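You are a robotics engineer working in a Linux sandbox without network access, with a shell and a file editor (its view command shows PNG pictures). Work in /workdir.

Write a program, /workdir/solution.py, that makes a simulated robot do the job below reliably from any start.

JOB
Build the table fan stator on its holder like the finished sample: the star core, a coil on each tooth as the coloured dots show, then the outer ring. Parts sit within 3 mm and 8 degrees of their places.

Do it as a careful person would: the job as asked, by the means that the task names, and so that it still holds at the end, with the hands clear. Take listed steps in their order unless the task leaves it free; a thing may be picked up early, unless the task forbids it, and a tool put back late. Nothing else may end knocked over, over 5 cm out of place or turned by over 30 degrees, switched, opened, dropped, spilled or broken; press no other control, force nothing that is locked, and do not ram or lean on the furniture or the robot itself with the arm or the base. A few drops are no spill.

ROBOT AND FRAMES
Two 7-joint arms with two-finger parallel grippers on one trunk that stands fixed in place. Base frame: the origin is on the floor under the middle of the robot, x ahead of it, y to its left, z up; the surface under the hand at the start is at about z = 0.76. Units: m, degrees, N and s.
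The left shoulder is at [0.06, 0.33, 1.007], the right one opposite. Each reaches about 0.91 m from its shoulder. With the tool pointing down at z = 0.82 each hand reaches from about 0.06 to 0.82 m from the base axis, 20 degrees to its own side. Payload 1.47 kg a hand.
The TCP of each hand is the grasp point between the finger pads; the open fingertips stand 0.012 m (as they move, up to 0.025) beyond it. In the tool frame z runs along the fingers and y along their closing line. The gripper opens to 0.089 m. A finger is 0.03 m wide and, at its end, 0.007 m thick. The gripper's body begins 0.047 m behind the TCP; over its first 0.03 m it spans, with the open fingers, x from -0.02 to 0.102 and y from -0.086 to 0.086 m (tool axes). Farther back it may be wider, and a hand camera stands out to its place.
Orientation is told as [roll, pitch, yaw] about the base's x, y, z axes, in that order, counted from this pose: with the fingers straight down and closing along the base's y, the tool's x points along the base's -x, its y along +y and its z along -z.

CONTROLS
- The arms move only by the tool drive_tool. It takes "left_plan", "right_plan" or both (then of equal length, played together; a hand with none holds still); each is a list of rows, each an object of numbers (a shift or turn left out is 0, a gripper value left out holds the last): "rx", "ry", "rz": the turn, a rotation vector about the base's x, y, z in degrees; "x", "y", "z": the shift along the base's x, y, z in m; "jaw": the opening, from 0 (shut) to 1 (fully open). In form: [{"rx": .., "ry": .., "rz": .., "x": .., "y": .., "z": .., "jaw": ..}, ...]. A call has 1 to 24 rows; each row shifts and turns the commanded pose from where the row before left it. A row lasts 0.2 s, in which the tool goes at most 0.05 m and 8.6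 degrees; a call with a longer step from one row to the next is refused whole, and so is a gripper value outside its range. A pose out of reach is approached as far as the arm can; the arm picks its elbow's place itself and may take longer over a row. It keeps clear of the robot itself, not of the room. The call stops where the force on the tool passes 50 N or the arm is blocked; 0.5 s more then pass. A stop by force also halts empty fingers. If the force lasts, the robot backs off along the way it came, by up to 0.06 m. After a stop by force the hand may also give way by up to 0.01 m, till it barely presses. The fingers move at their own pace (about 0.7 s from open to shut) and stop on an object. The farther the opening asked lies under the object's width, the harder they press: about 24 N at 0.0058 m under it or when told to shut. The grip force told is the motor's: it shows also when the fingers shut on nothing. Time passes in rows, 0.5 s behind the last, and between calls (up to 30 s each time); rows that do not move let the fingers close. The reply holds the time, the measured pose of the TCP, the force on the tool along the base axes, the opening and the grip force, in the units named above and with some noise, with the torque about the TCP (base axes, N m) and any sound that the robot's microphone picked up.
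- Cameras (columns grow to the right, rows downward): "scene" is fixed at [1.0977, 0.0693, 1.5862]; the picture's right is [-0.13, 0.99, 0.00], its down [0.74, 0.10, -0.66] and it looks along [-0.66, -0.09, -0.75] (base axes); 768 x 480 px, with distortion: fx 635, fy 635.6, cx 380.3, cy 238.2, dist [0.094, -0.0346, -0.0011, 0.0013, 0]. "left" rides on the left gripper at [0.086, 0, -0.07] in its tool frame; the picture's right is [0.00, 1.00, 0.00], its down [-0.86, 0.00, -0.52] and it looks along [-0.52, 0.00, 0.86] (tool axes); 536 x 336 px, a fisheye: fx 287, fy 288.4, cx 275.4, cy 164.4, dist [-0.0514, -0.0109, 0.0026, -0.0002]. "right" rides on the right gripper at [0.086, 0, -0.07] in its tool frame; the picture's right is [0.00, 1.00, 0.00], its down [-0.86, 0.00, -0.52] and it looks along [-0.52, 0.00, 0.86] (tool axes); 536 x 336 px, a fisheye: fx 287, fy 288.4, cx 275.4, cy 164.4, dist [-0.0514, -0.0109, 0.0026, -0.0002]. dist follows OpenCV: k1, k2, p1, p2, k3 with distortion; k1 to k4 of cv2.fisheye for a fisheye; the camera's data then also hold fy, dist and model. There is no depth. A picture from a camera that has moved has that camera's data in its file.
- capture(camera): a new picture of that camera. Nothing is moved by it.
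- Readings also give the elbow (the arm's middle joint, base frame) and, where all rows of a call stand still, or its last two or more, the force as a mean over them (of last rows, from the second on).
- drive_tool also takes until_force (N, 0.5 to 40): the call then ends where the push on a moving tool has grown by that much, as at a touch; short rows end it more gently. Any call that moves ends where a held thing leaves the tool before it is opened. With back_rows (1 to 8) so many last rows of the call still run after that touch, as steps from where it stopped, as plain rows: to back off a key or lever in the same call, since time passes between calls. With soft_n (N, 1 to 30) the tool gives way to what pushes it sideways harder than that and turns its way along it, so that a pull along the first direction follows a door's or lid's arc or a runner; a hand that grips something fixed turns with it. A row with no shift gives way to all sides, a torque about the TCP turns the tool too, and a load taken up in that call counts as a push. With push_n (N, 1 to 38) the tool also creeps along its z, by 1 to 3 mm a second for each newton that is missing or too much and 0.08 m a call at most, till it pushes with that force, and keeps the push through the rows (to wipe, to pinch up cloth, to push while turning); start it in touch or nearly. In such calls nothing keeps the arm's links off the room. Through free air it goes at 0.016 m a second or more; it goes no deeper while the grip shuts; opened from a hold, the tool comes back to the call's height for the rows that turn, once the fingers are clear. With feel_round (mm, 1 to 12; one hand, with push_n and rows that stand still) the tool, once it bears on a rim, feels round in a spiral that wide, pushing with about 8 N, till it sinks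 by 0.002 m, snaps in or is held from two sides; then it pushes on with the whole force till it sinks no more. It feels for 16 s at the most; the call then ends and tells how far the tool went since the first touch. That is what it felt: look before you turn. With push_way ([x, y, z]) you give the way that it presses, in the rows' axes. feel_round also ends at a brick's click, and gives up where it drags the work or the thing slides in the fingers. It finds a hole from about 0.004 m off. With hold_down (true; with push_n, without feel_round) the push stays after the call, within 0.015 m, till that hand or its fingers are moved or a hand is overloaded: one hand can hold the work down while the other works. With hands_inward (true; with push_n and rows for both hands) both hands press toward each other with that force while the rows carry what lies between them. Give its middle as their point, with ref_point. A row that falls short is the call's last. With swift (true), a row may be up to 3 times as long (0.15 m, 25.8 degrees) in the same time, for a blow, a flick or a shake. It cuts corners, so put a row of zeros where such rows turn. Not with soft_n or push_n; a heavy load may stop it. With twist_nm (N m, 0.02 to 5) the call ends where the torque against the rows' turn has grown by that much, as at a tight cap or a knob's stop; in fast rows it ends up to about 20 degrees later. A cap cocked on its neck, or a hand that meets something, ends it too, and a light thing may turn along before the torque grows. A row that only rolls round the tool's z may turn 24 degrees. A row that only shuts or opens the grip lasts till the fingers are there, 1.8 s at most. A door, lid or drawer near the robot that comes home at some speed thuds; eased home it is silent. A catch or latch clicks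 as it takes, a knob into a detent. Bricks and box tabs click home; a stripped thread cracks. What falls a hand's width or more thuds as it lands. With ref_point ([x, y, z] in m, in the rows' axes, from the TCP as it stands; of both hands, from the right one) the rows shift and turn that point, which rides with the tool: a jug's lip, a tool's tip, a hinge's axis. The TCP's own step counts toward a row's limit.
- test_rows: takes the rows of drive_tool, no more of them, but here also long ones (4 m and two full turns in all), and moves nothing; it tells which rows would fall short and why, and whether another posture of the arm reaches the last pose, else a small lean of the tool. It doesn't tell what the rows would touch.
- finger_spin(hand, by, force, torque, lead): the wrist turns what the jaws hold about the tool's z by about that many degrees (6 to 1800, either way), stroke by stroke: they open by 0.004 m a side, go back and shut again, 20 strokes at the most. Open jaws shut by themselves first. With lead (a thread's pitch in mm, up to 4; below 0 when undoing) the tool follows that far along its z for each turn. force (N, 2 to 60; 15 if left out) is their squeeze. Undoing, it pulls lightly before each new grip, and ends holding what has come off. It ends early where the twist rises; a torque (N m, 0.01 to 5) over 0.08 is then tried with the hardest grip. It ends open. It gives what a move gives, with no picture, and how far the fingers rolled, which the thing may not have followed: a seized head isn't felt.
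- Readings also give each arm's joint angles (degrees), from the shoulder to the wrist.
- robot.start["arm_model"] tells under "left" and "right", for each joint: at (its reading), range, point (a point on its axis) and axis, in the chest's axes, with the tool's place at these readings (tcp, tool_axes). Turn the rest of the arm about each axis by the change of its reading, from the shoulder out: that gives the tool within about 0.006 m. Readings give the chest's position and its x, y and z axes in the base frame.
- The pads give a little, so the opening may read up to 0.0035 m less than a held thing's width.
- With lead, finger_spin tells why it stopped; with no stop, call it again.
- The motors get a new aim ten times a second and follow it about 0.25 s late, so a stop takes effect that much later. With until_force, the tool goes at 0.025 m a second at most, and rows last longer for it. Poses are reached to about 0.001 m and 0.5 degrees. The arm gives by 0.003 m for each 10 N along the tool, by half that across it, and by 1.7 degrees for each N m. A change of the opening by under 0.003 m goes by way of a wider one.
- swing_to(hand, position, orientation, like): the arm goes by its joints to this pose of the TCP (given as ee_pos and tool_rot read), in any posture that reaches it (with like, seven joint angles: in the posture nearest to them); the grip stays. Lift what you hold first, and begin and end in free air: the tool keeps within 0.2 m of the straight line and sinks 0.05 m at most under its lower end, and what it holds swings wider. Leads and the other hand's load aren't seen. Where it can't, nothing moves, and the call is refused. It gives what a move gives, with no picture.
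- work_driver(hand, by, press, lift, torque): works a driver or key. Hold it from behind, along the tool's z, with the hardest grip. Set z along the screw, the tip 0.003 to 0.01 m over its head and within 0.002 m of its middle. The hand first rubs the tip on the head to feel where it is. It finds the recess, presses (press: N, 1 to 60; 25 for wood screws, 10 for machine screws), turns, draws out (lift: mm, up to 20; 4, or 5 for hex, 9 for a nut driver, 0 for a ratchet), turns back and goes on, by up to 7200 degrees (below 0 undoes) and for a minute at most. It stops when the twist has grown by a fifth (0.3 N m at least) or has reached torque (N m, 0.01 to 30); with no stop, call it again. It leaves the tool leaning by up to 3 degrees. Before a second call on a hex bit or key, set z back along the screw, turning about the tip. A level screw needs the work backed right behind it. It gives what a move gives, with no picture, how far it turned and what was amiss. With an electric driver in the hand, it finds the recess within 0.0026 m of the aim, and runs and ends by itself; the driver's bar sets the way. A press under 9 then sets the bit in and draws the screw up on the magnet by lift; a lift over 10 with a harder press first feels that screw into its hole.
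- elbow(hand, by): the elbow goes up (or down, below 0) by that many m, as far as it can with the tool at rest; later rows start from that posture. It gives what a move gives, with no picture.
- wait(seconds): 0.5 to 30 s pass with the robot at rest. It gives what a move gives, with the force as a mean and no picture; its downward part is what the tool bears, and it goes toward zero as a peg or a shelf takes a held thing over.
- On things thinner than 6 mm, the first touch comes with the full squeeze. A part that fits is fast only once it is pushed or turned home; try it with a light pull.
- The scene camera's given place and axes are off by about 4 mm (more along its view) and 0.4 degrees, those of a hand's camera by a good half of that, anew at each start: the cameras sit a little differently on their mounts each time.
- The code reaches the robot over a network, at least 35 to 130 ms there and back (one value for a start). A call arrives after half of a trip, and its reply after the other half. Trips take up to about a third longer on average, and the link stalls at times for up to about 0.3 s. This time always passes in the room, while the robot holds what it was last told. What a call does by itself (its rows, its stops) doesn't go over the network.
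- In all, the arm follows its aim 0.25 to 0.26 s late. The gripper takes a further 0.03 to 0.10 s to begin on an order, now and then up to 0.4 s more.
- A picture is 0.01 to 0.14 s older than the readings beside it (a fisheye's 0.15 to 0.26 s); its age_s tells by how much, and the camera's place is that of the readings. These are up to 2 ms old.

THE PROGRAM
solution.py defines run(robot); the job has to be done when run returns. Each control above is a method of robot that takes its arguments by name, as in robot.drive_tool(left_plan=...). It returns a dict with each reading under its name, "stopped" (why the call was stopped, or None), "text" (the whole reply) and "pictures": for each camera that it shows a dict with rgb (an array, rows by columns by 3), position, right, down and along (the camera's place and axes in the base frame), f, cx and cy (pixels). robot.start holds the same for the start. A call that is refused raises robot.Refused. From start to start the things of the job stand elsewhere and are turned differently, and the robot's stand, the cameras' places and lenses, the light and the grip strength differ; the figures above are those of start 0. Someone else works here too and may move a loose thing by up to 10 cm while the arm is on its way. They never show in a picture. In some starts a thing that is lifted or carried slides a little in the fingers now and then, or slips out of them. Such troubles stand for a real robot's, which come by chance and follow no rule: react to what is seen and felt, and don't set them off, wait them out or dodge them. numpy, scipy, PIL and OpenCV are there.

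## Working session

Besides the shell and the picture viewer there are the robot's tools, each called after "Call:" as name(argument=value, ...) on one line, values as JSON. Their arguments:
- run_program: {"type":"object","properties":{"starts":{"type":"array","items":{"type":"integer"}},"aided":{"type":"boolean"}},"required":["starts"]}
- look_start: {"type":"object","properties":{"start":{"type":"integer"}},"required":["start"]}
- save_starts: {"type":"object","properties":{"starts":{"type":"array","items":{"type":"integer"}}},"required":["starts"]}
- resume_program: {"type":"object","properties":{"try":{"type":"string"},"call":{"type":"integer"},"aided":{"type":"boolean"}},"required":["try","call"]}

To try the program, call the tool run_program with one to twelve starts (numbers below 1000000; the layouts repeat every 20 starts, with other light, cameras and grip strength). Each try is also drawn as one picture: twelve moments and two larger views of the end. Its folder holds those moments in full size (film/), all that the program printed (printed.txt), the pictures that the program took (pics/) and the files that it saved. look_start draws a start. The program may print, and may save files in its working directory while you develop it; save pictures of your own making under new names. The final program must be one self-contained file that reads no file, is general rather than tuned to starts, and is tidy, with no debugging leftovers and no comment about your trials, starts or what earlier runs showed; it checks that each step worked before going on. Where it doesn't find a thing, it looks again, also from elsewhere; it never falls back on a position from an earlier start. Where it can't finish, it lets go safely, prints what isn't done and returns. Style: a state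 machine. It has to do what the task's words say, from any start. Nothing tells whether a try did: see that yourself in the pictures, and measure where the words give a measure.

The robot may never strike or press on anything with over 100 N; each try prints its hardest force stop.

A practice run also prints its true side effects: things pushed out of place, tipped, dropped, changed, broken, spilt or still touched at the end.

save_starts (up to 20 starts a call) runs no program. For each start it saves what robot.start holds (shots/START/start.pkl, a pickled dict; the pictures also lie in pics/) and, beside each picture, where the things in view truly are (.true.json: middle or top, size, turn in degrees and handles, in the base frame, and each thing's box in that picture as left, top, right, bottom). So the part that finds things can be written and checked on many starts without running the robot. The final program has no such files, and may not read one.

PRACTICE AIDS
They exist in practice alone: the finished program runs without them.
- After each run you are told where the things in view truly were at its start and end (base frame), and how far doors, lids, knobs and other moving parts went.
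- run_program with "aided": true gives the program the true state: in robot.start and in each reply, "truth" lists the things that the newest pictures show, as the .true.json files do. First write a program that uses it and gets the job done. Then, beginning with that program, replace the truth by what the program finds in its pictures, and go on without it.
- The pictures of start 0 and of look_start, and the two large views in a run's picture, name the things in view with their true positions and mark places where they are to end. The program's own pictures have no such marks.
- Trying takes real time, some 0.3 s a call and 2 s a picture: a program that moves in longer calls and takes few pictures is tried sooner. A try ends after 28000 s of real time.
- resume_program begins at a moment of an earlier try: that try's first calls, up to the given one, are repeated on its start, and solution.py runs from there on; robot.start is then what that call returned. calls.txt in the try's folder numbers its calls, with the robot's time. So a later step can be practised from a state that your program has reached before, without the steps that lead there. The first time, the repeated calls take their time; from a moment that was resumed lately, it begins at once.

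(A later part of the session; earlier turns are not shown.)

```bash
cd /workdir && cat src/d_bench.py
```

```text
# ------------------------------------------------------------------ what is known of the bench

CLOSE = 0.25                        # from this near, a view tells how a coil lies
HOME = 0.002                        # a seated part lies no farther than this from its place


def column(centre, radius, top):
    """Points on the side and the top of something round that stands on the table."""
    rings = [(radius, z) for z in np.arange(top, TABLE, -0.008)] + [(r, top) for r in np.arange(0.001, radius, 0.01)]
    return np.concatenate([circle(r, z, int(r / 0.0008) + 1)[0] for r, z in rings]) + at_height(centre, 0)


def skin(thing):
    """Points on a part's surface."""
    if thing.is_coil:
        points = np.array(list(itertools.product(*(np.linspace(-s / 2, s / 2, 5) for s in COIL))))
    else:
        points = np.concatenate([OUTLINES[thing.kind][0] + z * UP for z in (-STACK / 2, 0, STACK / 2)])
    return thing.pose.place(points)


class Bench:
    """Where the holder, the sample, the can and the parts are, and how far the stator has got."""

    def __init__(self):
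        self.holder = self.sample = self.can = None
        self.colours = [None] * 8   # of the dots, counted round from the holder's x
        self.loose = []
        self.core = self.ring = None
        self.filled = set()

    # -- the stator

    def seat(self, tooth, radius=COIL_SEAT):
        """Where a coil belongs on this tooth."""
        yaw = self.core.yaw + 45.0 * tooth
        return Pose.level(self.core.point + radius * heading(yaw), yaw)

    def open_teeth(self, colour):
        return [tooth for tooth in range(8) if tooth not in self.filled and self.colours[tooth] == colour]

    def seated(self):
        coils = [Thing(self.colours[tooth], self.seat(tooth)) for tooth in self.filled]
        return coils + ([Thing("core", self.core)] if self.core else [])

    def due(self):
        """The kinds of part that go on next."""
        if not self.core:
            return ("core",)
        return tuple(filter(self.open_teeth, COLOURS)) or ("ring",)

    def place_of(self, kind):
        """Where the core or the ring belongs."""
        return Thing(kind, (self.core or self.holder).at_height(SEAT))

    def offset(self, thing):
        """The core's or the ring's pose against its place."""
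        place = self.place_of(thing.kind).pose
        return place.inverse @ thing.likeness_to(place)

    def is_home(self, thing):
        offset = self.offset(thing)
        return (level_distance(offset.point, 0) < 0.003 and abs(offset.point[2]) < HOME and offset.tilt < 2
                and abs(wrap(offset.yaw)) < (2.5 if thing.kind == "core" else 6))

    def is_half_on(self, thing):
        """Whether a part has started to go on and then stuck."""
        if thing.is_coil:
            return self.tooth_in(thing) is not None
        offset = self.offset(thing)
        mouth = POST_TOP if thing.kind == "core" else SEAT + STACK / 2
        return (level_distance(offset.point, 0) < 0.005 and offset.point[2] > 0.001
                and thing.foot < mouth - 0.002 and abs(wrap(offset.yaw)) < 6)

    def tooth_in(self, coil):
        """The open tooth whose tip is inside this coil, or None."""
        for tooth in self.open_teeth(coil.kind):
            offset = self.seat(tooth).inverse @ coil.likeness_to(self.seat(tooth))
            along, across, up = np.abs(offset.point)
            if along < CORE_TIP - CORE_SHOULDER - 0.002 and max(across, up) < 0.004 and offset.axes[0, 0] > 0.94:
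                return tooth
        return None

    def coil_on(self, views, tooth):
        """The coil as the views show it on this tooth; only a guess where they do not show it there."""
        due = Thing(self.colours[tooth], self.seat(tooth), Trust.GUESSED)
        coil, _, share = fit_coil(views, due, SLIDE_AND_SPIN, rays=3000, hidden_below=SEAT + 0.009)
        there = share > 0.25 and level_distance(coil.pose.point, due.pose.point) < 0.004
        return replace(coil, trust=Trust.EXAMINED) if there else due

    def take_in(self, thing, slack=HOME):
        """Counts a part as seated if it was measured to be home, else as loose."""
        measured = thing.trust is Trust.EXAMINED and thing.kind in self.due()
        tooth = self.tooth_in(thing) if measured and thing.is_coil else None
        if tooth is not None and self.seat(tooth).local(thing.pose.point)[0] < slack:
            self.filled.add(tooth)
        elif measured and not thing.is_coil and self.is_home(thing):
            setattr(self, thing.kind, self.place_of(thing.kind).pose.spun(yaw=wrap(self.offset(thing).yaw)))
        else:
            self.loose.append(thing)

    # -- the loose parts

    def of_kind(self, kind):
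        return [thing for thing in self.loose if thing.kind == kind]

    def missing(self):
        """The kinds of thing that have not all been found."""
        wanted = {"core": not self.core, "ring": not self.ring, **{c: len(self.open_teeth(c)) for c in COLOURS}}
        return ([kind for kind, count in wanted.items() if len(self.of_kind(kind)) < count]
                + [name for name in ("sample", "can") if getattr(self, name) is None])

    def is_astray(self, thing):
        """Whether a loose part has fallen over or lies on the holder."""
        return thing.pose.tilt > 12 or level_distance(thing.pose.point, self.holder.point) < PLATE_RADIUS + 0.012

    def doubt(self, thing, shift=0.0):
        """Marks a part that has been touched as one to be measured anew."""
        self.forget(thing)
        self.loose.append(Thing(thing.kind, thing.pose.shifted(shift), Trust.GUESSED))

    def forget(self, thing):
        self.loose = [other for other in self.loose if other is not thing]

    def bare(self, view, coils):
        """The view without these coils and without all blue and yellow that is no loose coil."""
        shapes = [dot + circle(DOT_RADIUS + 0.0015, 0, 12)[0] for dot in dot_centres(self.holder)]
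        shapes += [coil.box(0.0012) for coil in [*coils, *self.seated()] if coil.is_coil]
        if self.sample is not None:
            shapes.append(column(self.sample, RING_RADIUS + 0.002, SAMPLE_TOP))
        if self.can is not None:
            shapes.append(column(self.can, CAN_RADIUS + 0.035, CAN_TOP + 0.02))
        return view.without(shapes)

    def note_fixtures(self, view, centre, half_size):
        if self.can is None:
            self.can = find_can(view, centre, half_size)
        if self.sample is None:
            self.sample = find_sample(view.without([column(self.holder.point, PLATE_RADIUS, SAMPLE_TOP)]),
                                      centre, half_size)

    def note(self, view, centre, half_size, expected=None):
        """Takes in the loose parts that the view shows in that area."""
        examined = [thing for thing in self.loose if thing.trust is Trust.EXAMINED]
        view = self.bare(view, examined)
        close = np.linalg.norm(view.camera.point - at_height(centre, TABLE)) < CLOSE
        for coil, share in find_coils(view, centre, half_size, RESTS if close else RESTS[:1]):
            sure = not close or (share > 0.3 and coil.pose.tilt < 1)
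            if view.shows(skin(coil)).mean() > 0.6:
                self.add(view, coil, sure, PLATE_RADIUS + 0.008)
        for kind in ("ring",) if self.core else ("core", "ring"):
            if all(thing.kind != kind for thing in examined):
                hints = [thing for thing in [expected, *self.loose] if thing and thing.kind == kind]
                thing, share = find_outline(view, kind, centre, half_size, hints)
                if share > 0.45:
                    self.add(view, thing, share > 0.53, PLATE_RADIUS + thing.half_size[0] - 0.005)

    def add(self, view, thing, sure, off_plate):
        twins = [other for other in self.of_kind(thing.kind)
                 if not thing.is_coil or view.apart(other.pose.point, thing.pose.point) < 0.014]
        if sure and level_distance(thing.pose.point, self.holder.point) > off_plate:
            self.loose = [other for other in self.loose if other not in twins] + [thing]
        elif not twins:
            self.loose.append(replace(thing, trust=Trust.GUESSED))

    def find_again(self, view, thing):
        """The thing as a close view shows it, if it is still about where it was."""
        examined = thing.trust is Trust.EXAMINED
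        if thing.is_coil:
            if examined and CoilSight(view, thing.kind, thing.pose.point, 0.024, 1500).share(thing.pose) > 0.05:
                return thing
        elif examined and fit_outline([view], thing, SLIDE_AND_SPIN, reaches=(1.5,))[1] > 0.35:
            return thing
        self.forget(thing)
        self.note(view, thing.pose.point, 0.12, expected=thing)
        return next((other for other in self.of_kind(thing.kind) if other.trust is Trust.SEEN
                     and level_distance(other.pose.point, thing.pose.point) < 0.012), None)

    def examine(self, views, guess):
        """The thing that was guessed, measured in views from several sides; or None."""
        if guess.is_coil:
            known = [thing for thing in self.loose if thing.trust is not Trust.GUESSED]
            thing, share = examine_coil([self.bare(view, known) for view in views], guess.kind, guess.pose.point)
        else:
            thing, share = examine_outline(views, guess.kind, guess.pose.point)
        return replace(thing, trust=Trust.EXAMINED) if share > (0.2 if guess.is_coil else 0.4) else None

    # -- what is in the way

    def solids(self, but=None):
        """Points on everything that the hand must not hit."""
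        points = [column(self.holder.point, PLATE_RADIUS, PLATE), column(self.holder.point, POST_RADIUS, POST_TOP)]
        if self.sample is not None:
            points += [column(self.sample, RING_RADIUS, SAMPLE_TOP), column(self.sample, BOARD_RADIUS, BOARD_TOP)]
        if self.can is not None:
            points.append(column(self.can, CAN_RADIUS, CAN_TOP))
        return np.concatenate(points + [skin(thing) for thing in self.loose + self.seated() if thing is not but])

    def clutter(self):
        """Points on what the hand had better keep away from: the can's handle and spout, the back of the bench."""
        points = [Grid(self.holder.point + (0.25, 0, 0), (0.02, 0.5), 0.02, z).points.reshape(-1, 3)
                  for z in TABLE + np.arange(0.02, 0.11, 0.02)]
        if self.can is not None:
            points += [column(self.can, 0.08, CAN_TOP + 0.03)[::4], column(self.can, 0.03, CAN_TOP + 0.09)[::4]]
        return np.concatenate(points)
```

```bash
cd /workdir && cat src/g_job.py
```

```text
# ------------------------------------------------------------------ the job

PATIENCE = 25                       # fresh starts in a row that seat no part
VANTAGES = (((-0.075, 0.20), 25), ((-0.02, 0.0), 90), ((0.0, 0.27), 180), ((-0.12, 0.12), 300))


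class State(Enum):
    READY_ARMS = auto()
    FIND_HOLDER = auto()
    CALIBRATE = auto()
    CHOOSE = auto()
    SEARCH = auto()
    EXAMINE = auto()
    CHECK_COILS = auto()
    APPROACH = auto()
    GRASP = auto()
    CARRY = auto()
    STAND_COIL = auto()
    DRAG_COIL = auto()
    LAND_COIL = auto()
    PUSH_COIL = auto()
    NUDGE_COIL = auto()
    LOWER_ON = auto()
    PRESS_HOME = auto()
    RECOVER = auto()
    FINISH = auto()
    END = auto()


class Job:
    """The state machine: each state is the method of the same name, which returns the next state."""

    def __init__(self, robot):
        self.robot, self.bench = robot, Bench()
        self.arms = [Arm(robot, "right"), Arm(robot, "left")]
        self.holder_views = self.views_of_bench()
        self.move = None
        self.held = None            # the pose in the hand's frame of the part that is out of the bench's list
        self.subject = None         # the part to be examined, nudged or pressed
        self.coils_checked = self.pressed = False
        self.most_seated = self.idle = self.searches = 0

    def run(self):
        state = State.READY_ARMS
        while state is not State.END:
            try:
                state = getattr(self, state.name.lower())()
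            except (Trouble, self.robot.Refused) as trouble:
                print(f"{state.name.lower().replace('_', ' ')}: {trouble}")
                self.idle += 1
                state = State.RECOVER if self.idle < PATIENCE + 3 else State.END
        self.report()

    def use(self, arm):
        if arm is not self.arm:
            self.arm.park()
        self.arm = arm
        return arm

    def planner(self, thing):
        return Planner(self.bench, self.arms, thing)

    # -- finding things

    def ready_arms(self):
        for arm in sorted(self.arms, key=lambda arm: arm is not self.arm):
            arm.unwind()
        return State.CHOOSE

    def views_of_bench(self):
        """Ways of getting one more view in which the holder may be."""
        views = [lambda picture=picture: View(picture) for picture in self.robot.start["pictures"].values()]
        views.append(lambda: View(self.robot.capture(camera="scene")["pictures"]["scene"]))
        views += [lambda arm=arm, x=x: self.use(arm).look_from(arm.twisted(np.array([x, arm.side * 0.1, 1.05]), 30))
                  for x in (0.42, 0.55) for arm in self.arms]
        return itertools.cycle(views)

    def find_holder(self):
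        self.bench.holder = find_holder(next(self.holder_views)())
        return State.CHOOSE

    def calibrate(self):
        """Measures the holder, its dots' colours and one hand's camera together."""
        bench = self.bench
        arm = self.use(next(arm for arm in self.arms if not arm.calibrated))
        views = arm.look_round(bench.holder.point, [(0.02, -0.05, 0.135), (0.045, 0.01, 0.075),
                                                    (0.02, 0.05, 0.135), (0.045, -0.01, 0.075)])
        found = calibrate(views, bench.holder, arm.mount)
        if not found or not all(dot_colours(views, found[0])):
            bench.holder = None
            raise Trouble("the holder's dots were not made out")
        bench.holder, arm.mount = found
        bench.colours, arm.calibrated = dot_colours(views, bench.holder), True
        self.survey(arm, *VANTAGES[0])
        return State.CHOOSE

    def survey(self, arm, offset, twist):
        """Takes in this arm's side of the bench from high up."""
        middle = self.bench.holder.point
        view = arm.look_from(arm.twisted(middle + (offset[0], arm.side * offset[1], 0.27), twist))
        area = middle + (-0.01, arm.side * 0.18, 0), (0.19, 0.28)
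        self.bench.note_fixtures(view, *area)
        self.bench.note(view, *area)

    def search(self):
        arm = self.arms[self.searches % 2]
        self.searches += 1
        self.survey(self.use(arm), *VANTAGES[(self.searches - 1) // 2])
        return State.CHOOSE

    def look_round(self, point):
        arm = min(self.arms, key=lambda arm: level_distance(arm.shoulder, point) + 0.1 * arm.parked)
        return self.use(arm).look_round(at_height(point, TRAVEL_HEIGHT), [(0.01, 0.0, 0.0)])

    def examine(self):
        """Measures a part that may lie anyhow; this is also how the core and the ring count as seated."""
        bench = self.bench
        views = self.look_round(self.subject.pose.point)
        bench.forget(self.subject)
        thing = bench.examine(views, self.subject)
        if thing:
            bench.take_in(thing)
        if bench.ring:
            bench.filled = {tooth for tooth in range(8) if bench.coil_on(views, tooth).trust is Trust.EXAMINED}
        return State.CHOOSE

    def check_coils(self):
        """No coil may stand proud when the ring comes."""
        views = self.look_round(self.bench.holder.point)
        for tooth in range(8):
            self.bench.filled.discard(tooth)
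            self.bench.take_in(self.bench.coil_on(views, tooth), slack=0.0013)
        self.coils_checked = True
        return State.CHOOSE

    # -- choosing

    def choose(self):
        bench = self.bench
        self.idle += 1
        if len(bench.seated()) > self.most_seated:
            self.most_seated, self.idle, self.searches = len(bench.seated()), 0, 0
        if bench.ring or self.idle > PATIENCE:
            return State.FINISH
        if self.arm.is_wound():
            return State.READY_ARMS
        if bench.holder is None:
            return State.FIND_HOLDER
        if not all(arm.calibrated for arm in self.arms):
            return State.CALIBRATE
        self.subject = next((thing for thing in bench.loose if thing.trust is Trust.GUESSED), None)
        if self.subject:
            return State.EXAMINE
        if bench.missing() and self.searches < 2 * len(VANTAGES):
            return State.SEARCH
        due = [thing for thing in bench.loose if thing.kind in bench.due()]
        due = list(filter(bench.is_astray, due)) or due
        if not due:
            return State.FINISH
        self.subject = next(filter(bench.is_half_on, due), None)
        if self.subject and self.subject.is_coil:
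            return State.NUDGE_COIL
        if self.subject and not (self.pressed and self.planner(self.subject).to_stator()):
            return State.PRESS_HOME
        if due[0].is_coil:
            self.move = self.coil_move(due)
        elif bench.core and not self.coils_checked and not bench.is_astray(due[0]):
            return State.CHECK_COILS
        else:
            self.move = self.planner(due[0]).to_stator()
        self.subject = self.move.thing if self.move else due[self.idle % len(due)]
        examined = self.subject.trust is Trust.EXAMINED
        if self.move and (examined or self.move.pick.tilt < 15):
            return State.APPROACH
        return State.DRAG_COIL if examined and self.subject.is_coil else State.EXAMINE

    def coil_move(self, coils):
        """Coils that have fallen over come first; the others are shared out among the teeth."""
        planners = [self.planner(coil) for coil in coils]
        righting = cheapest(planner.to_table() for planner in planners if planner.thing.pose.tilt > 12)
        if righting:
            return righting
        moves = {(i, tooth): planner.to_stator(tooth) for i, planner in enumerate(planners)
                 for tooth in self.bench.open_teeth(planner.thing.kind)}
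        costs = np.full((len(coils), 8), 10 * BLOCKED)
        for pair, move in moves.items():
            costs[pair] = move.cost if move else BLOCKED
        best = cheapest(map(moves.get, zip(*linear_sum_assignment(costs))))
        if best is None:
            return cheapest(planner.to_table() for planner in planners)
        planner = planners[coils.index(best.thing)]
        risk = planner.cost(best.arm, best.pick, best.grasp.opening)
        detour = planner.to_table() if risk > 4 else None
        return detour if detour and detour.cost + 2 < risk else best

    # -- fetching

    def approach(self):
        """Two looks on the way down, since the part may have been moved meanwhile."""
        arm = self.use(self.move.arm)
        for lift, ahead in ((0.070, 0.02), (0.030, 0.0)):
            move = self.move
            above = move.pick.shifted(lift * UP + ahead * heading(move.pick.yaw))
            thing = self.bench.find_again(arm.look_from(above, move.grasp.opening), move.thing)
            if thing is None:
                arm.rise(TRAVEL_HEIGHT)
                return State.CHOOSE
            if thing is not move.thing:
                self.move = replace(move, thing=thing, start=thing.likeness_to(move.start))
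                if self.planner(thing).cost(arm, self.move.pick, move.grasp.opening) > min(move.cost + 1, BLOCKED - 1):
                    return State.CHOOSE
        return State.GRASP

    def grasp(self):
        arm, move = self.arm, self.move
        arm.go(move.pick.at_height(arm.aim.point[2]))
        through = arm.feel(move.pick, force=5)
        if through:
            arm.settle(move.pick, tolerance=0.0006)
        self.bench.forget(move.thing)
        self.held = arm.pose.inverse @ move.start
        if not through or not arm.close_on(move.grasp.width):
            raise Trouble(f"the fingers did not get round the {move.thing.name}")
        self.held = Pose(np.where((True, False, True), self.held.point, move.grasp.held.point), move.grasp.held.axes)
        return State.CARRY

    def hand_for(self, pose):
        return pose @ self.held.inverse

    def carry(self):
        arm, move = self.arm, self.move
        lifted, *way = self.planner(move.thing).route(arm, self.held, move.goal)
        arm.go(lifted, step=0.015)
        arm.go(*way, step=0.03)
        if not move.thing.is_coil:
            return State.LOWER_ON
        return State.STAND_COIL if move.tooth is None else State.LAND_COIL

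    def measure_grip(self):
        """Looks at the part over its place; tells whether it still sits in the fingers as it did."""
        self.arm.go(self.hand_for(self.move.goal), step=0.015)
        view = self.arm.look()
        thing = Thing(self.move.thing.kind, view.hand @ self.held)
        if thing.is_coil:
            x, y, z = view.hand.axes.T
            freedom = np.array([[*x, 0, 0, 0], [*z, 0, 0, 0], [0, 0, 0, *y]])
            seen, _, share = fit_coil([view], thing, freedom, 0.003, 12.0, rays=3000)
            shift = view.apart(seen.pose.point, thing.pose.point)
        else:
            seen, share = fit_outline([view], thing, ANY_WAY, reaches=(14, 10, 7, 5, 3, 2, 1.5))
            shift = np.linalg.norm(seen.pose.point - thing.pose.point)
        swing = Rotation.from_matrix(seen.pose.axes @ thing.pose.axes.T).magnitude()
        if share < 0.3 or (shift < 0.0013 and swing < np.radians(2.5)):
            return True
        self.held = view.hand.inverse @ seen.pose
        return False

    def let_go(self):
        """Opens the fingers a little and draws them off the part, which is a loose one again."""
        arm = self.arm
        if self.held:
            pose = arm.pose @ self.held
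            if not arm.holding:     # a part that slipped out lies some way back
                back = self.move.start.point - pose.point
                pose = pose.shifted(unit(back) * min(np.linalg.norm(back), 0.05))
            self.bench.loose.append(Thing(self.move.thing.kind, pose, Trust.GUESSED))
            self.held = None
        if arm.reading("width") > 0.003 and arm.reading("gripper_force") > 2:
            arm.open(min(arm.reading("width") + (0.0045 if self.move.thing.is_coil else 0.011), FULL_OPENING))
        arm.rise(min(arm.aim.point[2] + 0.05, TRAVEL_HEIGHT))

    def set_down(self, floor):
        """Lowers the held part until it touches something or must have reached the floor."""
        height = Thing(self.move.thing.kind, self.arm.aim @ self.held).foot - floor
        self.arm.feel(self.arm.aim.shifted(-max(height - 0.008, 0.0) * UP), force=3)
        if not self.arm.readings["stopped"]:
            self.arm.feel(self.arm.aim.shifted(-min(height + 0.003, 0.011) * UP), force=3, step=0.0015)

    # -- putting parts down

    def stand_coil(self):
        """Stands a coil on a free spot, from where it is fetched anew."""
        self.set_down(TABLE)
        self.let_go()
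        return State.CHOOSE

    def drag_coil(self):
        """Draws a coil that the fingers cannot get round into the open, with their shut tips on its top."""
        coil, planner = self.subject, self.planner(self.subject)
        way = planner.way_out()
        top = at_height(coil.pose.point + 0.004 * way, coil.box()[:, 2].max() + FINGER_TIP)
        arm, hand = planner.easiest([Pose.level(top, bearing(way) + yaw) for yaw in range(0, 360, 90)], 0.0)
        self.bench.doubt(coil, 0.02 * way)
        self.use(arm).travel(arm.nearest(hand.shifted(0.025 * UP)), opening=0.0)
        if not arm.feel(hand.shifted(-0.006 * UP), force=3, step=0.002):
            arm.send([arm.aim.shifted(0.02 * way)], 0.003, push_n=3)
            arm.aim = arm.pose
        arm.rise(TRAVEL_HEIGHT)
        self.coils_checked = False
        return State.CHOOSE

    def land_coil(self):
        arm, bench, tooth = self.arm, self.bench, self.move.tooth
        if not self.measure_grip():
            arm.go(self.hand_for(bench.seat(tooth, COIL_ENTRY + 0.007).at_height(self.move.goal.point[2])))
            self.set_down(PLATE)
            self.let_go()
            return State.CHOOSE
        entry = self.hand_for(bench.seat(tooth, COIL_ENTRY))
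        self.set_down(PLATE)
        if arm.pose.point[2] > entry.point[2] + 0.005:
            raise Trouble("the coil touched down higher than the plate should be")
        arm.settle(entry.at_height(arm.pose.point[2] + 0.0005), watch=(0.3, 1, 1), tolerance=0.00035)
        return State.PUSH_COIL

    def push_coil(self):
        """Slides the coil onto its tooth; where it butts against the tip, it tries a little to either side."""
        arm, tooth = self.arm, self.move.tooth
        seat, entry = self.bench.seat(tooth), arm.aim
        outward, across, _ = seat.axes.T

        def proud():
            return seat.local((arm.pose @ self.held).point)[0]

        for side in (0.0, 0.0012, -0.0012, 0.0024, -0.0024):
            if side:
                arm.go(entry.shifted(side * across), step=0.003)
            arm.feel(arm.aim.shifted(-(proud() + 0.0003) * outward), force=8, step=0.002)
            if proud() < 0.010:
                break
        self.let_go()
        self.coils_checked = False
        return self.check_tooth(tooth, self.bench.loose[-1])

    def nudge_coil(self):
        """Pushes home a coil that is already on its tooth, with a finger on either side of the tooth."""
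        coil, tooth = self.subject, self.bench.tooth_in(self.subject)
        seat, opening = self.bench.seat(tooth), TOOTH_WIDTH + 0.004
        touch = (COIL[0] + FINGER_WIDTH) / 2
        point = seat.place((seat.local(coil.pose.point)[0] + touch + 0.005, 0, FINGER_TIP - 0.005))
        arm, hand = self.planner(coil).easiest([Pose.level(point, seat.yaw + yaw) for yaw in (0, 180)], opening)
        self.use(arm).travel(arm.nearest(hand.shifted(0.03 * UP)), opening)
        if arm.feel(hand, force=4):
            arm.settle(hand, watch=(0.3, 1, 0.3))
            way = seat.local(arm.pose.point)[0] - touch + 0.0004
            arm.feel(arm.aim.shifted(-way * seat.axes[:, 0]), force=6, step=0.0015)
            arm.go(arm.pose.shifted(0.003 * seat.axes[:, 0]))
        arm.rise(hand.point[2] + 0.045)
        return self.check_tooth(tooth, coil)

    def check_tooth(self, tooth, coil):
        """Looks whether the coil is home now; one that is not seen there has to be examined."""
        self.bench.forget(coil)
        self.bench.take_in(self.bench.coil_on([self.arm.look()], tooth))
        return State.CHOOSE

    def lower_on(self):
        """Takes the core down its post, or the ring down round the coils, as far as the fingers can follow.

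        Where the part comes to rest on the rim, it is lifted and tried a little to one side.
        """
        arm, move = self.arm, self.move
        for _ in range(3):
            if self.measure_grip():
                break
        mouth = POST_TOP if move.thing.kind == "core" else PLATE + COIL[2]
        above = self.hand_for(move.goal.at_height(mouth + STACK / 2 + 0.004))
        for side in (0, 0, *0.0015 * heading(np.arange(0, 720, 144))):
            arm.go(above.shifted(side), step=0.01)
            arm.settle(above.shifted(side), watch=(1, 1, 0))
            tips = arm.aim.place(corners(*finger_boxes(arm.holding)[0]))[:, 2].min()
            through = arm.feel(arm.aim.shifted((mouth - tips) * UP), force=4, step=0.002)
            if through or arm.pose.point[2] < above.point[2] - 0.007:
                break
        self.pressed = False
        self.let_go()
        return State.CHOOSE

    def press_home(self):
        """Presses with the shut fingers on the high side of a stuck core or ring; next time it is lifted off."""
        thing, self.pressed = self.subject, True
        high = bearing(-thing.pose.axes[:, 2])
        spot = thing.pose.place(STACK / 2 * UP) + (0.034 if thing.kind == "core" else 0.0615) * heading(high)
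        top = spot[2] + thing.half_size[0] * np.sin(np.radians(thing.pose.tilt))
        hands = [Pose.level(at_height(spot, top + FINGER_TIP + 0.008), high + side) for side in (90, -90)]
        arm, hand = self.planner(thing).easiest(hands, 0.0)
        self.bench.doubt(thing)
        self.use(arm).travel(arm.nearest(hand), opening=0.0)
        arm.feel(arm.aim.at_height(SEAT + STACK / 2 + FINGER_TIP - 0.003), force=14, step=0.002)
        arm.rise(TRAVEL_HEIGHT)
        return State.CHOOSE

    # -- ending

    def recover(self):
        """Frees the hand, and has whatever it was at examined."""
        arm = self.arm
        arm.aim = arm.pose
        if arm.holding and not arm.readings["stopped"]:
            self.set_down(TABLE)
        self.let_go()
        arm.rise(TRAVEL_HEIGHT)
        self.coils_checked = False
        return State.CHOOSE

    def finish(self):
        self.arm.park()
        return State.END

    def report(self):
        bench = self.bench
        undone = ["the star core"] * (not bench.core) + [f"{8 - len(bench.filled)} of the coils"] * (len(bench.filled) < 8)
        undone += ["the outer ring"] * (not bench.ring)
        print("Not seated: " + ", ".join(undone) if undone else "The stator is built.")


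def run(robot):
    Job(robot).run()
```

```bash
cd /workdir && cat src/e_arm.py src/f_plan.py
```

```text
# ------------------------------------------------------------------ the arms

REACH = 0.642                       # from the shoulder to the wrist's bend
WRIST, WRIST_CRANK = 0.247, 0.075   # from the TCP back to the wrist, and from there across to its bend
TRUNK_ROOM = 0.21                   # a wrist stays this far ahead, clear of the trunk and the other arm
TWIST_RANGE = 163.0                 # of the last joint, to either side of its middle
TRAVEL_HEIGHT = TABLE + 0.145       # the gripper's body passes over all that stands on the bench
BODY_BOXES = np.array([[[-0.025, -0.070, 0.047], [0.025, 0.070, 0.080]],
                       [[-0.045, -0.070, 0.080], [0.045, 0.070, 0.260]],
                       [[-0.115, -0.030, 0.055], [-0.020, 0.030, 0.120]]])


class Trouble(Exception):
    """A step did not work; the job goes on with a fresh look."""


class Cramp(Trouble):
    """An arm did not get to its aim from the posture that it is in."""


class Arm:
    """Moves one hand to poses in the base frame, and takes its pictures."""

    def __init__(self, robot, name):
        self.robot, self.name, self.readings = robot, name, robot.start
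        self.side = 1 if name == "left" else -1
        chest = Pose(np.array(robot.start["chest position"]), np.array(robot.start["chest axes"]).T)
        self.shoulder = chest.place(robot.start["arm_model"][name]["point"][0])
        self.mount = self.pose.inverse @ camera_pose(robot.start["pictures"][name])
        self.aim = self.pose
        self.holding = None         # the width of what the fingers hold
        self.calibrated = self.parked = self.cramped = False

    def reading(self, what):
        return self.readings[f"{self.name}_{what}"]

    @property
    def pose(self):
        return Pose(np.array(self.reading("ee_pos"), float), turn(*self.reading("tool_rot")))

    # -- what it can reach

    def to_wrist(self, pose):
        return pose.place(WRIST * UP) - self.shoulder

    def stretch(self, pose):
        wrist = self.to_wrist(pose)
        return np.hypot(level_distance(wrist, 0) - WRIST_CRANK, wrist[2])

    def twist(self, pose):
        """How far the last joint is wound from its stop, about."""
        return (self.side * (pose.yaw - bearing(self.to_wrist(pose)))) % 360

    def twisted(self, point, twist):
        """The fingers-down pose at this point with the last joint wound so far."""
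        return Pose.level(point, bearing(point - self.shoulder) + self.side * twist)

    def reaches(self, pose):
        return (0.2 < self.stretch(pose) < REACH - 0.003 and pose.place(WRIST * UP)[0] > TRUNK_ROOM
                and abs(self.twist(pose) - 180) < TWIST_RANGE - 0.7 * pose.tilt)

    def nearest(self, pose):
        """The nearest pose at this height that is within reach."""
        wrist = self.to_wrist(pose)
        excess = level_distance(wrist, 0) - WRIST_CRANK - np.sqrt(REACH ** 2 - wrist[2] ** 2)
        pose = pose.shifted(-max(excess, 0.0) * heading(bearing(wrist)))
        twist = self.twist(pose) - 180
        return Pose(pose.point, turn(yaw=self.side * (np.clip(twist, -TWIST_RANGE, TWIST_RANGE) - twist)) @ pose.axes)

    # -- moving

    def between(self, start, end, least):
        """At least so many even steps from one pose to another; the last joint never passes its stop."""
        yaws = [bearing(self.to_wrist(pose)) + self.side * self.twist(pose) for pose in (start, end)]
        if abs(wrap(yaws[1] - yaws[0])) < 10:
            yaws[1] = yaws[0] + wrap(yaws[1] - yaws[0])
        leans = [Rotation.from_matrix(turn(yaw=-yaw) @ pose.axes).as_rotvec(degrees=True)
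                 for yaw, pose in zip(yaws, (start, end))]
        swing = np.hypot(yaws[1] - yaws[0], np.linalg.norm(leans[1] - leans[0]))
        count = int(np.ceil(max(least, swing / 8.0, 1))) + 1
        axes = (Rotation.from_euler("z", np.linspace(*yaws, count)[:, None], degrees=True)
                * Rotation.from_rotvec(np.linspace(*leans, count), degrees=True))
        return [Pose(*parts) for parts in zip(np.linspace(start.point, end.point, count), axes.as_matrix())]

    def rows(self, start, end, step):
        poses = self.between(start, end, np.linalg.norm(end.point - start.point) / step)
        steps = ((*(b.point - a.point), *Rotation.from_matrix(b.axes @ a.axes.T).as_rotvec(degrees=True))
                 for a, b in zip(poses, poses[1:]))
        return [dict(zip(("x", "y", "z", "rx", "ry", "rz"), map(float, step))) for step in steps]

    def drive(self, rows, **options):
        """Plays the rows; tells whether they all ran."""
        for first in range(0, len(rows), 24):
            self.readings = self.robot.drive_tool(**{f"{self.name}_plan": rows[first:first + 24]}, **options)
            if self.readings["stopped"]:
                self.aim = self.pose
                break
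        self.parked = False
        self.mind_grip()
        return not self.readings["stopped"]

    def mind_grip(self):
        if self.holding and self.reading("width") < self.holding / 2:
            self.holding = None
            raise Trouble("the part slipped out of the fingers")

    def send(self, poses, step, opening=None, **options):
        rows = [row for a, b in zip([self.aim, *poses], poses) for row in self.rows(a, b, step)]
        if opening is not None:
            rows[0]["jaw"] = float(opening / FULL_OPENING)
        self.aim = poses[-1]
        return self.drive(rows, **options)

    def learn(self, share=0.3):
        """Lets the remembered aim follow the measured pose, so that no error adds up."""
        error = Rotation.from_matrix(self.pose.axes @ self.aim.axes.T).as_rotvec()
        self.aim = self.aim.nudged(share * np.concatenate([self.pose.point - self.aim.point, error]))

    def go(self, *poses, opening=None, step=0.04):
        """A move through free air."""
        if not self.send(poses, step, opening):
            raise Trouble(f"the {self.name} arm was stopped: {self.readings['stopped']}")
        error = poses[-1].inverse @ self.pose
        if np.linalg.norm(error.point) > 0.008 or abs(wrap(error.yaw)) > 4 or error.tilt > 4:
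            self.aim, self.cramped = self.pose, True
            raise Cramp(f"the {self.name} arm fell short")
        self.learn()

    def feel(self, pose, force, step=0.004):
        """A slow move that ends at a touch; tells whether it came through untouched."""
        through = self.send([pose], step, until_force=force)
        if through:
            self.learn()
        return through

    def settle(self, pose, watch=(1, 1, 1), tolerance=0.0004):
        """Small corrections until the hand is at the pose, along those of its axes that are watched."""
        for attempt in range(8):
            error = (pose.point - self.pose.point) @ pose.axes * watch
            if np.abs(error).max() < tolerance * (1 + attempt / 6):
                return
            self.send([Pose(self.aim.point + 0.7 * pose.axes @ error, pose.axes)], 0.004)

    def rise(self, z):
        """Straight up as far as the arm can, and drawn in only where the reach ends."""
        low = self.aim.point[2]
        if low < z - 0.002:
            heights = np.linspace(low, z, int((z - low) / 0.025) + 2)[1:]
            with contextlib.suppress(Cramp):
                self.go(*(self.nearest(self.aim.at_height(height)) for height in heights))

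    def travel(self, pose, opening=None):
        """Takes the empty hand to the pose, over everything on the bench."""
        self.rise(min(TRAVEL_HEIGHT, pose.point[2]))
        if self.cramped:
            raise Cramp(f"the {self.name} arm cannot rise")
        if abs(self.reading("joint angles")[2]) > 45:
            self.readings = self.robot.elbow(hand=self.name, by=0.15)
            self.aim = self.pose
        near = level_distance(pose.point, self.aim.point) < 0.04 and abs(self.twist(pose) - self.twist(self.aim)) < 20
        if not near:
            start, end = (place.at_height(max(place.point[2], TRAVEL_HEIGHT)) for place in (self.aim, pose))
            way = self.between(start, end, np.linalg.norm(end.point - start.point) / 0.035)
            self.go(*map(self.nearest, way), opening=opening)
        if near or pose.point[2] < TRAVEL_HEIGHT:
            self.go(pose, opening=opening)

    @property
    def rest(self):
        return self.twisted(np.array([0.40, self.side * 0.55, 1.04]), 90)

    def is_wound(self):
        """Whether the arm has left the elbow-up posture that all moves count on."""
        joints = self.reading("joint angles")
        return (self.cramped or max(abs(joints[2]), abs(joints[4])) > 90 or joints[5] < 0
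                or abs(joints[6] - (self.twist(self.pose) - 180)) > 60)

    def unwind(self):
        """Swings to the rest pose in the elbow-up posture."""
        rest = self.rest
        self.rise(rest.point[2])
        like = [-self.side * bearing(self.to_wrist(rest)), 0, 0, 110, 0, 70, -90]
        self.readings = self.robot.swing_to(hand=self.name, position=rest.point.tolist(),
                                            orientation=[0, 0, wrap(rest.yaw)], like=like)
        self.aim, self.parked, self.cramped = self.pose, True, False

    def park(self):
        if not self.parked:
            self.rise(self.rest.point[2])
            self.travel(self.rest)
            self.parked = True

    # -- fingers and camera

    def open(self, opening):
        self.holding = None
        self.drive([{"jaw": float(opening / FULL_OPENING)}])

    def close_on(self, width):
        """Shuts the fingers; tells whether they hold something of this width."""
        self.drive([{"jaw": 0.0}])
        held = abs(self.reading("width") - width) < 0.0035
        self.holding = width if held else None
        return held

    def look(self):
        self.readings = self.robot.wait(seconds=0.5)
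        self.mind_grip()
        picture = self.robot.capture(camera=self.name)["pictures"][self.name]
        return View(picture, self.pose @ self.mount, self.pose, self.reading("width"))

    def look_from(self, pose, opening=FULL_OPENING):
        self.travel(self.nearest(pose), opening)
        return self.look()

    def look_round(self, point, offsets):
        """Views of the point from four sides, each from the next of these offsets in the hand's frame."""
        hands = [self.twisted(point, twist) for twist in (45, 135, 225, 315)]
        if self.twist(self.aim) > 180:
            hands.reverse()
        return [self.look_from(hand.shifted(hand.axes @ offset)) for hand, offset in zip(hands, itertools.cycle(offsets))]


# ------------------------------------------------------------------ choosing how to move a part

HOVER = TABLE + 0.054               # where a part's underside waits over the stator
COIL_ENTRY = 0.0635                 # a coil is set on the plate this far out, then slid inward
PITCH_LIMITS = (-22.0, 58.0)        # of a hand that is down at the table; below 0 its camera dips
BLOCKED = 100.0


@dataclass(frozen=True, eq=False)
class Grasp:
    held: Pose                      # the part in the hand's frame
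    width: float                    # of what lies between the fingers
    opening: float                  # of the fingers on their way down
    cost: float = 0.0


GRASPS = {
    "core": [Grasp(Pose.level((0, side * 0.0345, z)), 0.0345, 0.048, cost)
             for side in (1, -1) for z, cost in ((-0.022, 0.0), (-0.028, 4.0))],
    "ring": [Grasp(Pose.level((0, side * 0.0565, -0.021)), 0.008, 0.026) for side in (1, -1)],
    **dict.fromkeys(COLOURS, [Grasp(Pose.level((x, 0, -0.0287), yaw), COIL[1], 0.033, cost)
                              for x, yaw, cost in ((-0.011, 0, 0.0), (0.011, 180, 1.0))]),
}


@dataclass(frozen=True, eq=False)
class Move:
    cost: float
    arm: Arm
    thing: Thing
    start: Pose                     # that one of its likenesses which the grasp refers to
    grasp: Grasp
    goal: Pose                      # where the carry ends
    tooth: int                      # for a coil; None where it is only to be stood on the table

    @property
    def pick(self):
        return self.start @ self.grasp.held.inverse


def cheapest(moves):
    return min((move for move in moves if move and move.cost < BLOCKED), key=lambda move: move.cost, default=None)


def gap(frame, boxes, points):
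    """The least distance from boxes in this frame to the points or to the table."""
    middles, halves = frame.place(boxes.mean(1)), (boxes[:, 1] - boxes[:, 0]) / 2
    above_table = (middles[:, 2] - halves @ np.abs(frame.axes[2])).min() - TABLE
    points = frame.local(points)
    points = points[((points > boxes.min((0, 1)) - 0.03) & (points < boxes.max((0, 1)) + 0.03)).all(1)][:, None]
    outside = np.maximum(np.maximum(boxes[:, 0] - points, points - boxes[:, 1]), 0)
    return np.linalg.norm(outside, axis=-1).min(initial=above_table)


def skirting(start, end, centre):
    """The corners after the start of a level way that goes round a stator and not over it."""
    way = at_height(end - start, 0)
    nearest = start + way * np.clip((centre - start) @ way / max(way @ way, 1e-9), 0, 1)
    if level_distance(nearest, centre) > 0.06 or min(level_distance([start, end], centre)) < 0.06:
        return [end]
    corner = at_height(centre, start[2]) + 0.09 * heading(bearing(nearest - centre))
    return skirting(start, corner, centre) + skirting(corner, end, centre)


class Planner:
    """Weighs the ways of moving one part, with the bench as it is known now."""

    def __init__(self, bench, arms, thing):
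        self.bench, self.arms, self.thing = bench, arms, thing
        self.solids, self.clutter = bench.solids(but=thing), bench.clutter()

    def cost(self, arm, hand, opening):
        """What speaks against putting the hand there; BLOCKED where it would hit or not reach."""
        if not arm.reaches(hand):
            return BLOCKED
        fingers, body = gap(hand, finger_boxes(opening), self.solids), gap(hand, BODY_BOXES, self.solids)
        strain = (ramp(arm.stretch(hand), 0.57, REACH) + ramp(abs(arm.twist(hand) - 180), 140, TWIST_RANGE)
                  + 6 * ramp(-hand.axes[:, 2] @ unit(arm.to_wrist(hand)), 0.3, 0.8))
        return (strain + 3 * ramp(fingers, 0.008, 0.001) + 4 * ramp(body, 0.03, 0.006)
                + 8 * ramp(gap(hand, BODY_BOXES, self.clutter), 0.03, 0.0) + BLOCKED * (fingers < 0.001 or body < 0.006))

    def moves(self, starts, grasp, goals, tooth=None):
        """Every way of taking the part with this grasp from one of the starts to one of the goals."""
        def open_to(arm, poses, opening):
            hands = [pose @ grasp.held.inverse for pose in poses]
            costs = [self.cost(arm, hand, opening) for hand in hands]
            return [entry for entry in zip(costs, poses, hands) if entry[0] < BLOCKED]

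        for arm in self.arms:
            picks = open_to(arm, starts, grasp.opening)
            places = open_to(arm, goals, grasp.width + 0.005) if picks else []
            for (a, start, pick), (b, goal, place) in itertools.product(picks, places):
                effort = (3 * level_distance(start.point, goal.point) + 0.3 * arm.parked
                          + abs(arm.twist(pick) - arm.twist(place)) / 360)
                yield Move(a + b + effort + grasp.cost, arm, self.thing, start, grasp, goal, tooth)

    def to_stator(self, tooth=None):
        """The best move that takes the part straight to its place, or None."""
        thing, bench = self.thing, self.bench
        place = Thing(thing.kind, bench.seat(tooth, COIL_ENTRY)) if thing.is_coil else bench.place_of(thing.kind)
        place = Thing(thing.kind, place.standing_at(HOVER))
        starts = [pose for pose in thing.likenesses() if pose.tilt < (12 if thing.is_coil else 35)]
        goals = [place.pose] if thing.is_coil else place.likenesses()
        return cheapest(move for grasp in GRASPS[thing.kind] for move in self.moves(starts, grasp, goals, tooth))

    def easiest(self, hands, opening):
        """The arm and that one of these poses which speak least against them."""
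        return min(itertools.product(self.arms, hands), key=lambda way: self.cost(*way, opening) + way[0].parked)

    def free_spots(self):
        """Near and roomy places on the table that both hands reach."""
        spots = Grid(self.bench.holder.point - (0.05, 0, 0), (0.05, 0.25), 0.025, TABLE).points.reshape(-1, 3)
        taken = np.vstack([self.solids, skin(self.thing)])
        spots = spots[[all(arm.stretch(Pose.level(spot)) < REACH - 0.02 for arm in self.arms) for spot in spots]]
        room = np.array([min(level_distance(taken, spot).min(), level_distance(self.clutter, spot).min() - 0.05, 0.09)
                         for spot in spots])
        order = np.argsort(level_distance(spots, self.thing.pose.point) - 5 * room)
        return spots[order][room[order] > 0.032][:16:2]

    def way_out(self):
        """The level direction in which the part has the most room."""
        standing = self.solids[self.solids[:, 2] > self.thing.foot + 0.003]
        return max(heading(np.arange(0, 360, 15.0)),
                   key=lambda way: level_distance(standing, self.thing.pose.point + 0.025 * way).min())

    def any_grasps(self):
        """Grasps across either short side of a coil that lies any way, each with the coil's pose in it."""
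        coil = self.thing
        for axis, sign, pitch in itertools.product((0, 1), (1, -1), (PITCH_LIMITS[0], 0, 25, PITCH_LIMITS[1])):
            line = sign * coil.pose.axes[:, axis]
            if abs(line[2]) < 0.72:
                axes = turn(pitch=pitch, yaw=bearing(line) - 90)
                start = Pose(coil.pose.point, shortest_turn(line, axes[:, 1]) @ coil.pose.axes)
                for aside, lift, room in itertools.product((0.0, 0.014, -0.014), (0.0, 0.004), (0.012, 0.006)):
                    hand = Pose(start.point + axes @ (aside, 0, FINGER_TIP), axes)
                    tip = hand.place(corners(*finger_boxes(COIL[axis])[0]))[:, 2].min()
                    held = hand.shifted((max(0.0, coil.foot + 0.003 - tip) + lift) * UP).inverse @ start
                    cost = 200 * abs(aside) + 500 * lift + 200 * (0.012 - room) + 10 * abs(line[2])
                    if held.point[2] > -FINGER_TIP - 0.009:
                        yield start, Grasp(held, COIL[axis], COIL[axis] + room + 0.02 * abs(line[2]), cost)

    def to_table(self):
        """The best move that stands a coil on a free spot, else one that lays it there as it lies; or None."""
        options = []
        for start, grasp in self.any_grasps():
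            up = grasp.held.axes[:, 2]
            upright = wrap(np.degrees(np.arctan2(-up[0], up[2])) - 18, 180) + 18
            pitch = np.clip(upright, *PITCH_LIMITS)
            if abs(upright - pitch) > 16:
                pitch, grasp = np.clip(wrap(upright, 90), *PITCH_LIMITS), replace(grasp, cost=grasp.cost + 8)
            cost = min(self.cost(arm, start @ grasp.held.inverse, grasp.opening) for arm in self.arms) + grasp.cost
            if cost < BLOCKED:
                options.append((cost + abs(pitch) / 60, start, grasp, pitch))
        spots, moves = self.free_spots(), []
        for cost, start, grasp, pitch in sorted(options, key=lambda option: option[0]):
            if any(move.cost < cost + 1 for move in moves):
                break
            poses = [Pose(spot, turn(pitch=pitch, yaw=yaw) @ grasp.held.axes) for spot in spots for yaw in range(0, 360, 45)]
            moves += self.moves([start], grasp, [Thing(self.thing.kind, pose).standing_at(TABLE) for pose in poses])
        return cheapest(moves)

    def route(self, arm, held, end):
        """Hand poses that carry the part to the end pose, no higher than what lies below calls for."""
        start = arm.aim @ held
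        way = [start.point, end.point]
        for centre in (self.bench.holder.point, self.bench.sample):
            if centre is not None:
                way = way[:1] + [corner for a, b in zip(way, way[1:]) for corner in skirting(a, b, centre)]
        lengths = np.concatenate([[0], np.cumsum(level_distance(way[1:], np.array(way[:-1])) + 1e-6)])
        hands = arm.between(arm.aim, end @ held.inverse, lengths[-1] / 0.02)
        points = np.array([np.interp(np.linspace(0, lengths[-1], len(hands)), lengths, axis) for axis in np.transpose(way)]).T
        hands = [Pose(point, hand.axes @ held.axes) @ held.inverse for point, hand in zip(points, hands)]
        hands[1:-1] = map(arm.nearest, hands[1:-1])
        heights = [self.clear_height(hand, held, arm.holding) for hand in hands]
        heights[0], heights[-1] = max(heights[0], hands[0].point[2] + 0.012), max(heights[-1], hands[-1].point[2])
        heights = np.max([heights, heights[:1] + heights[:-1], heights[1:] + heights[-1:]], axis=0)
        heights = np.minimum(np.maximum.accumulate(heights), np.maximum.accumulate(heights[::-1])[::-1])
        return [arm.nearest(hand.at_height(z)) for hand, z in zip(hands, heights)]

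    def clear_height(self, hand, held, width):
        """The lowest height at which the hand and its load pass this place."""
        load = np.array([[-self.thing.half_size, self.thing.half_size]])
        room = 0.008 if self.thing.is_coil else 0.012
        hand = hand.shifted((TABLE + 0.015 - Thing(self.thing.kind, hand @ held).foot) * UP)
        while hand.point[2] < TRAVEL_HEIGHT and (
                min(gap(hand @ held, load, self.solids), gap(hand, finger_boxes(width), self.solids)) < room
                or min(gap(hand, BODY_BOXES, points) for points in (self.solids, self.clutter)) < 0.012):
            hand = hand.shifted(0.006 * UP)
        return hand.point[2]
```

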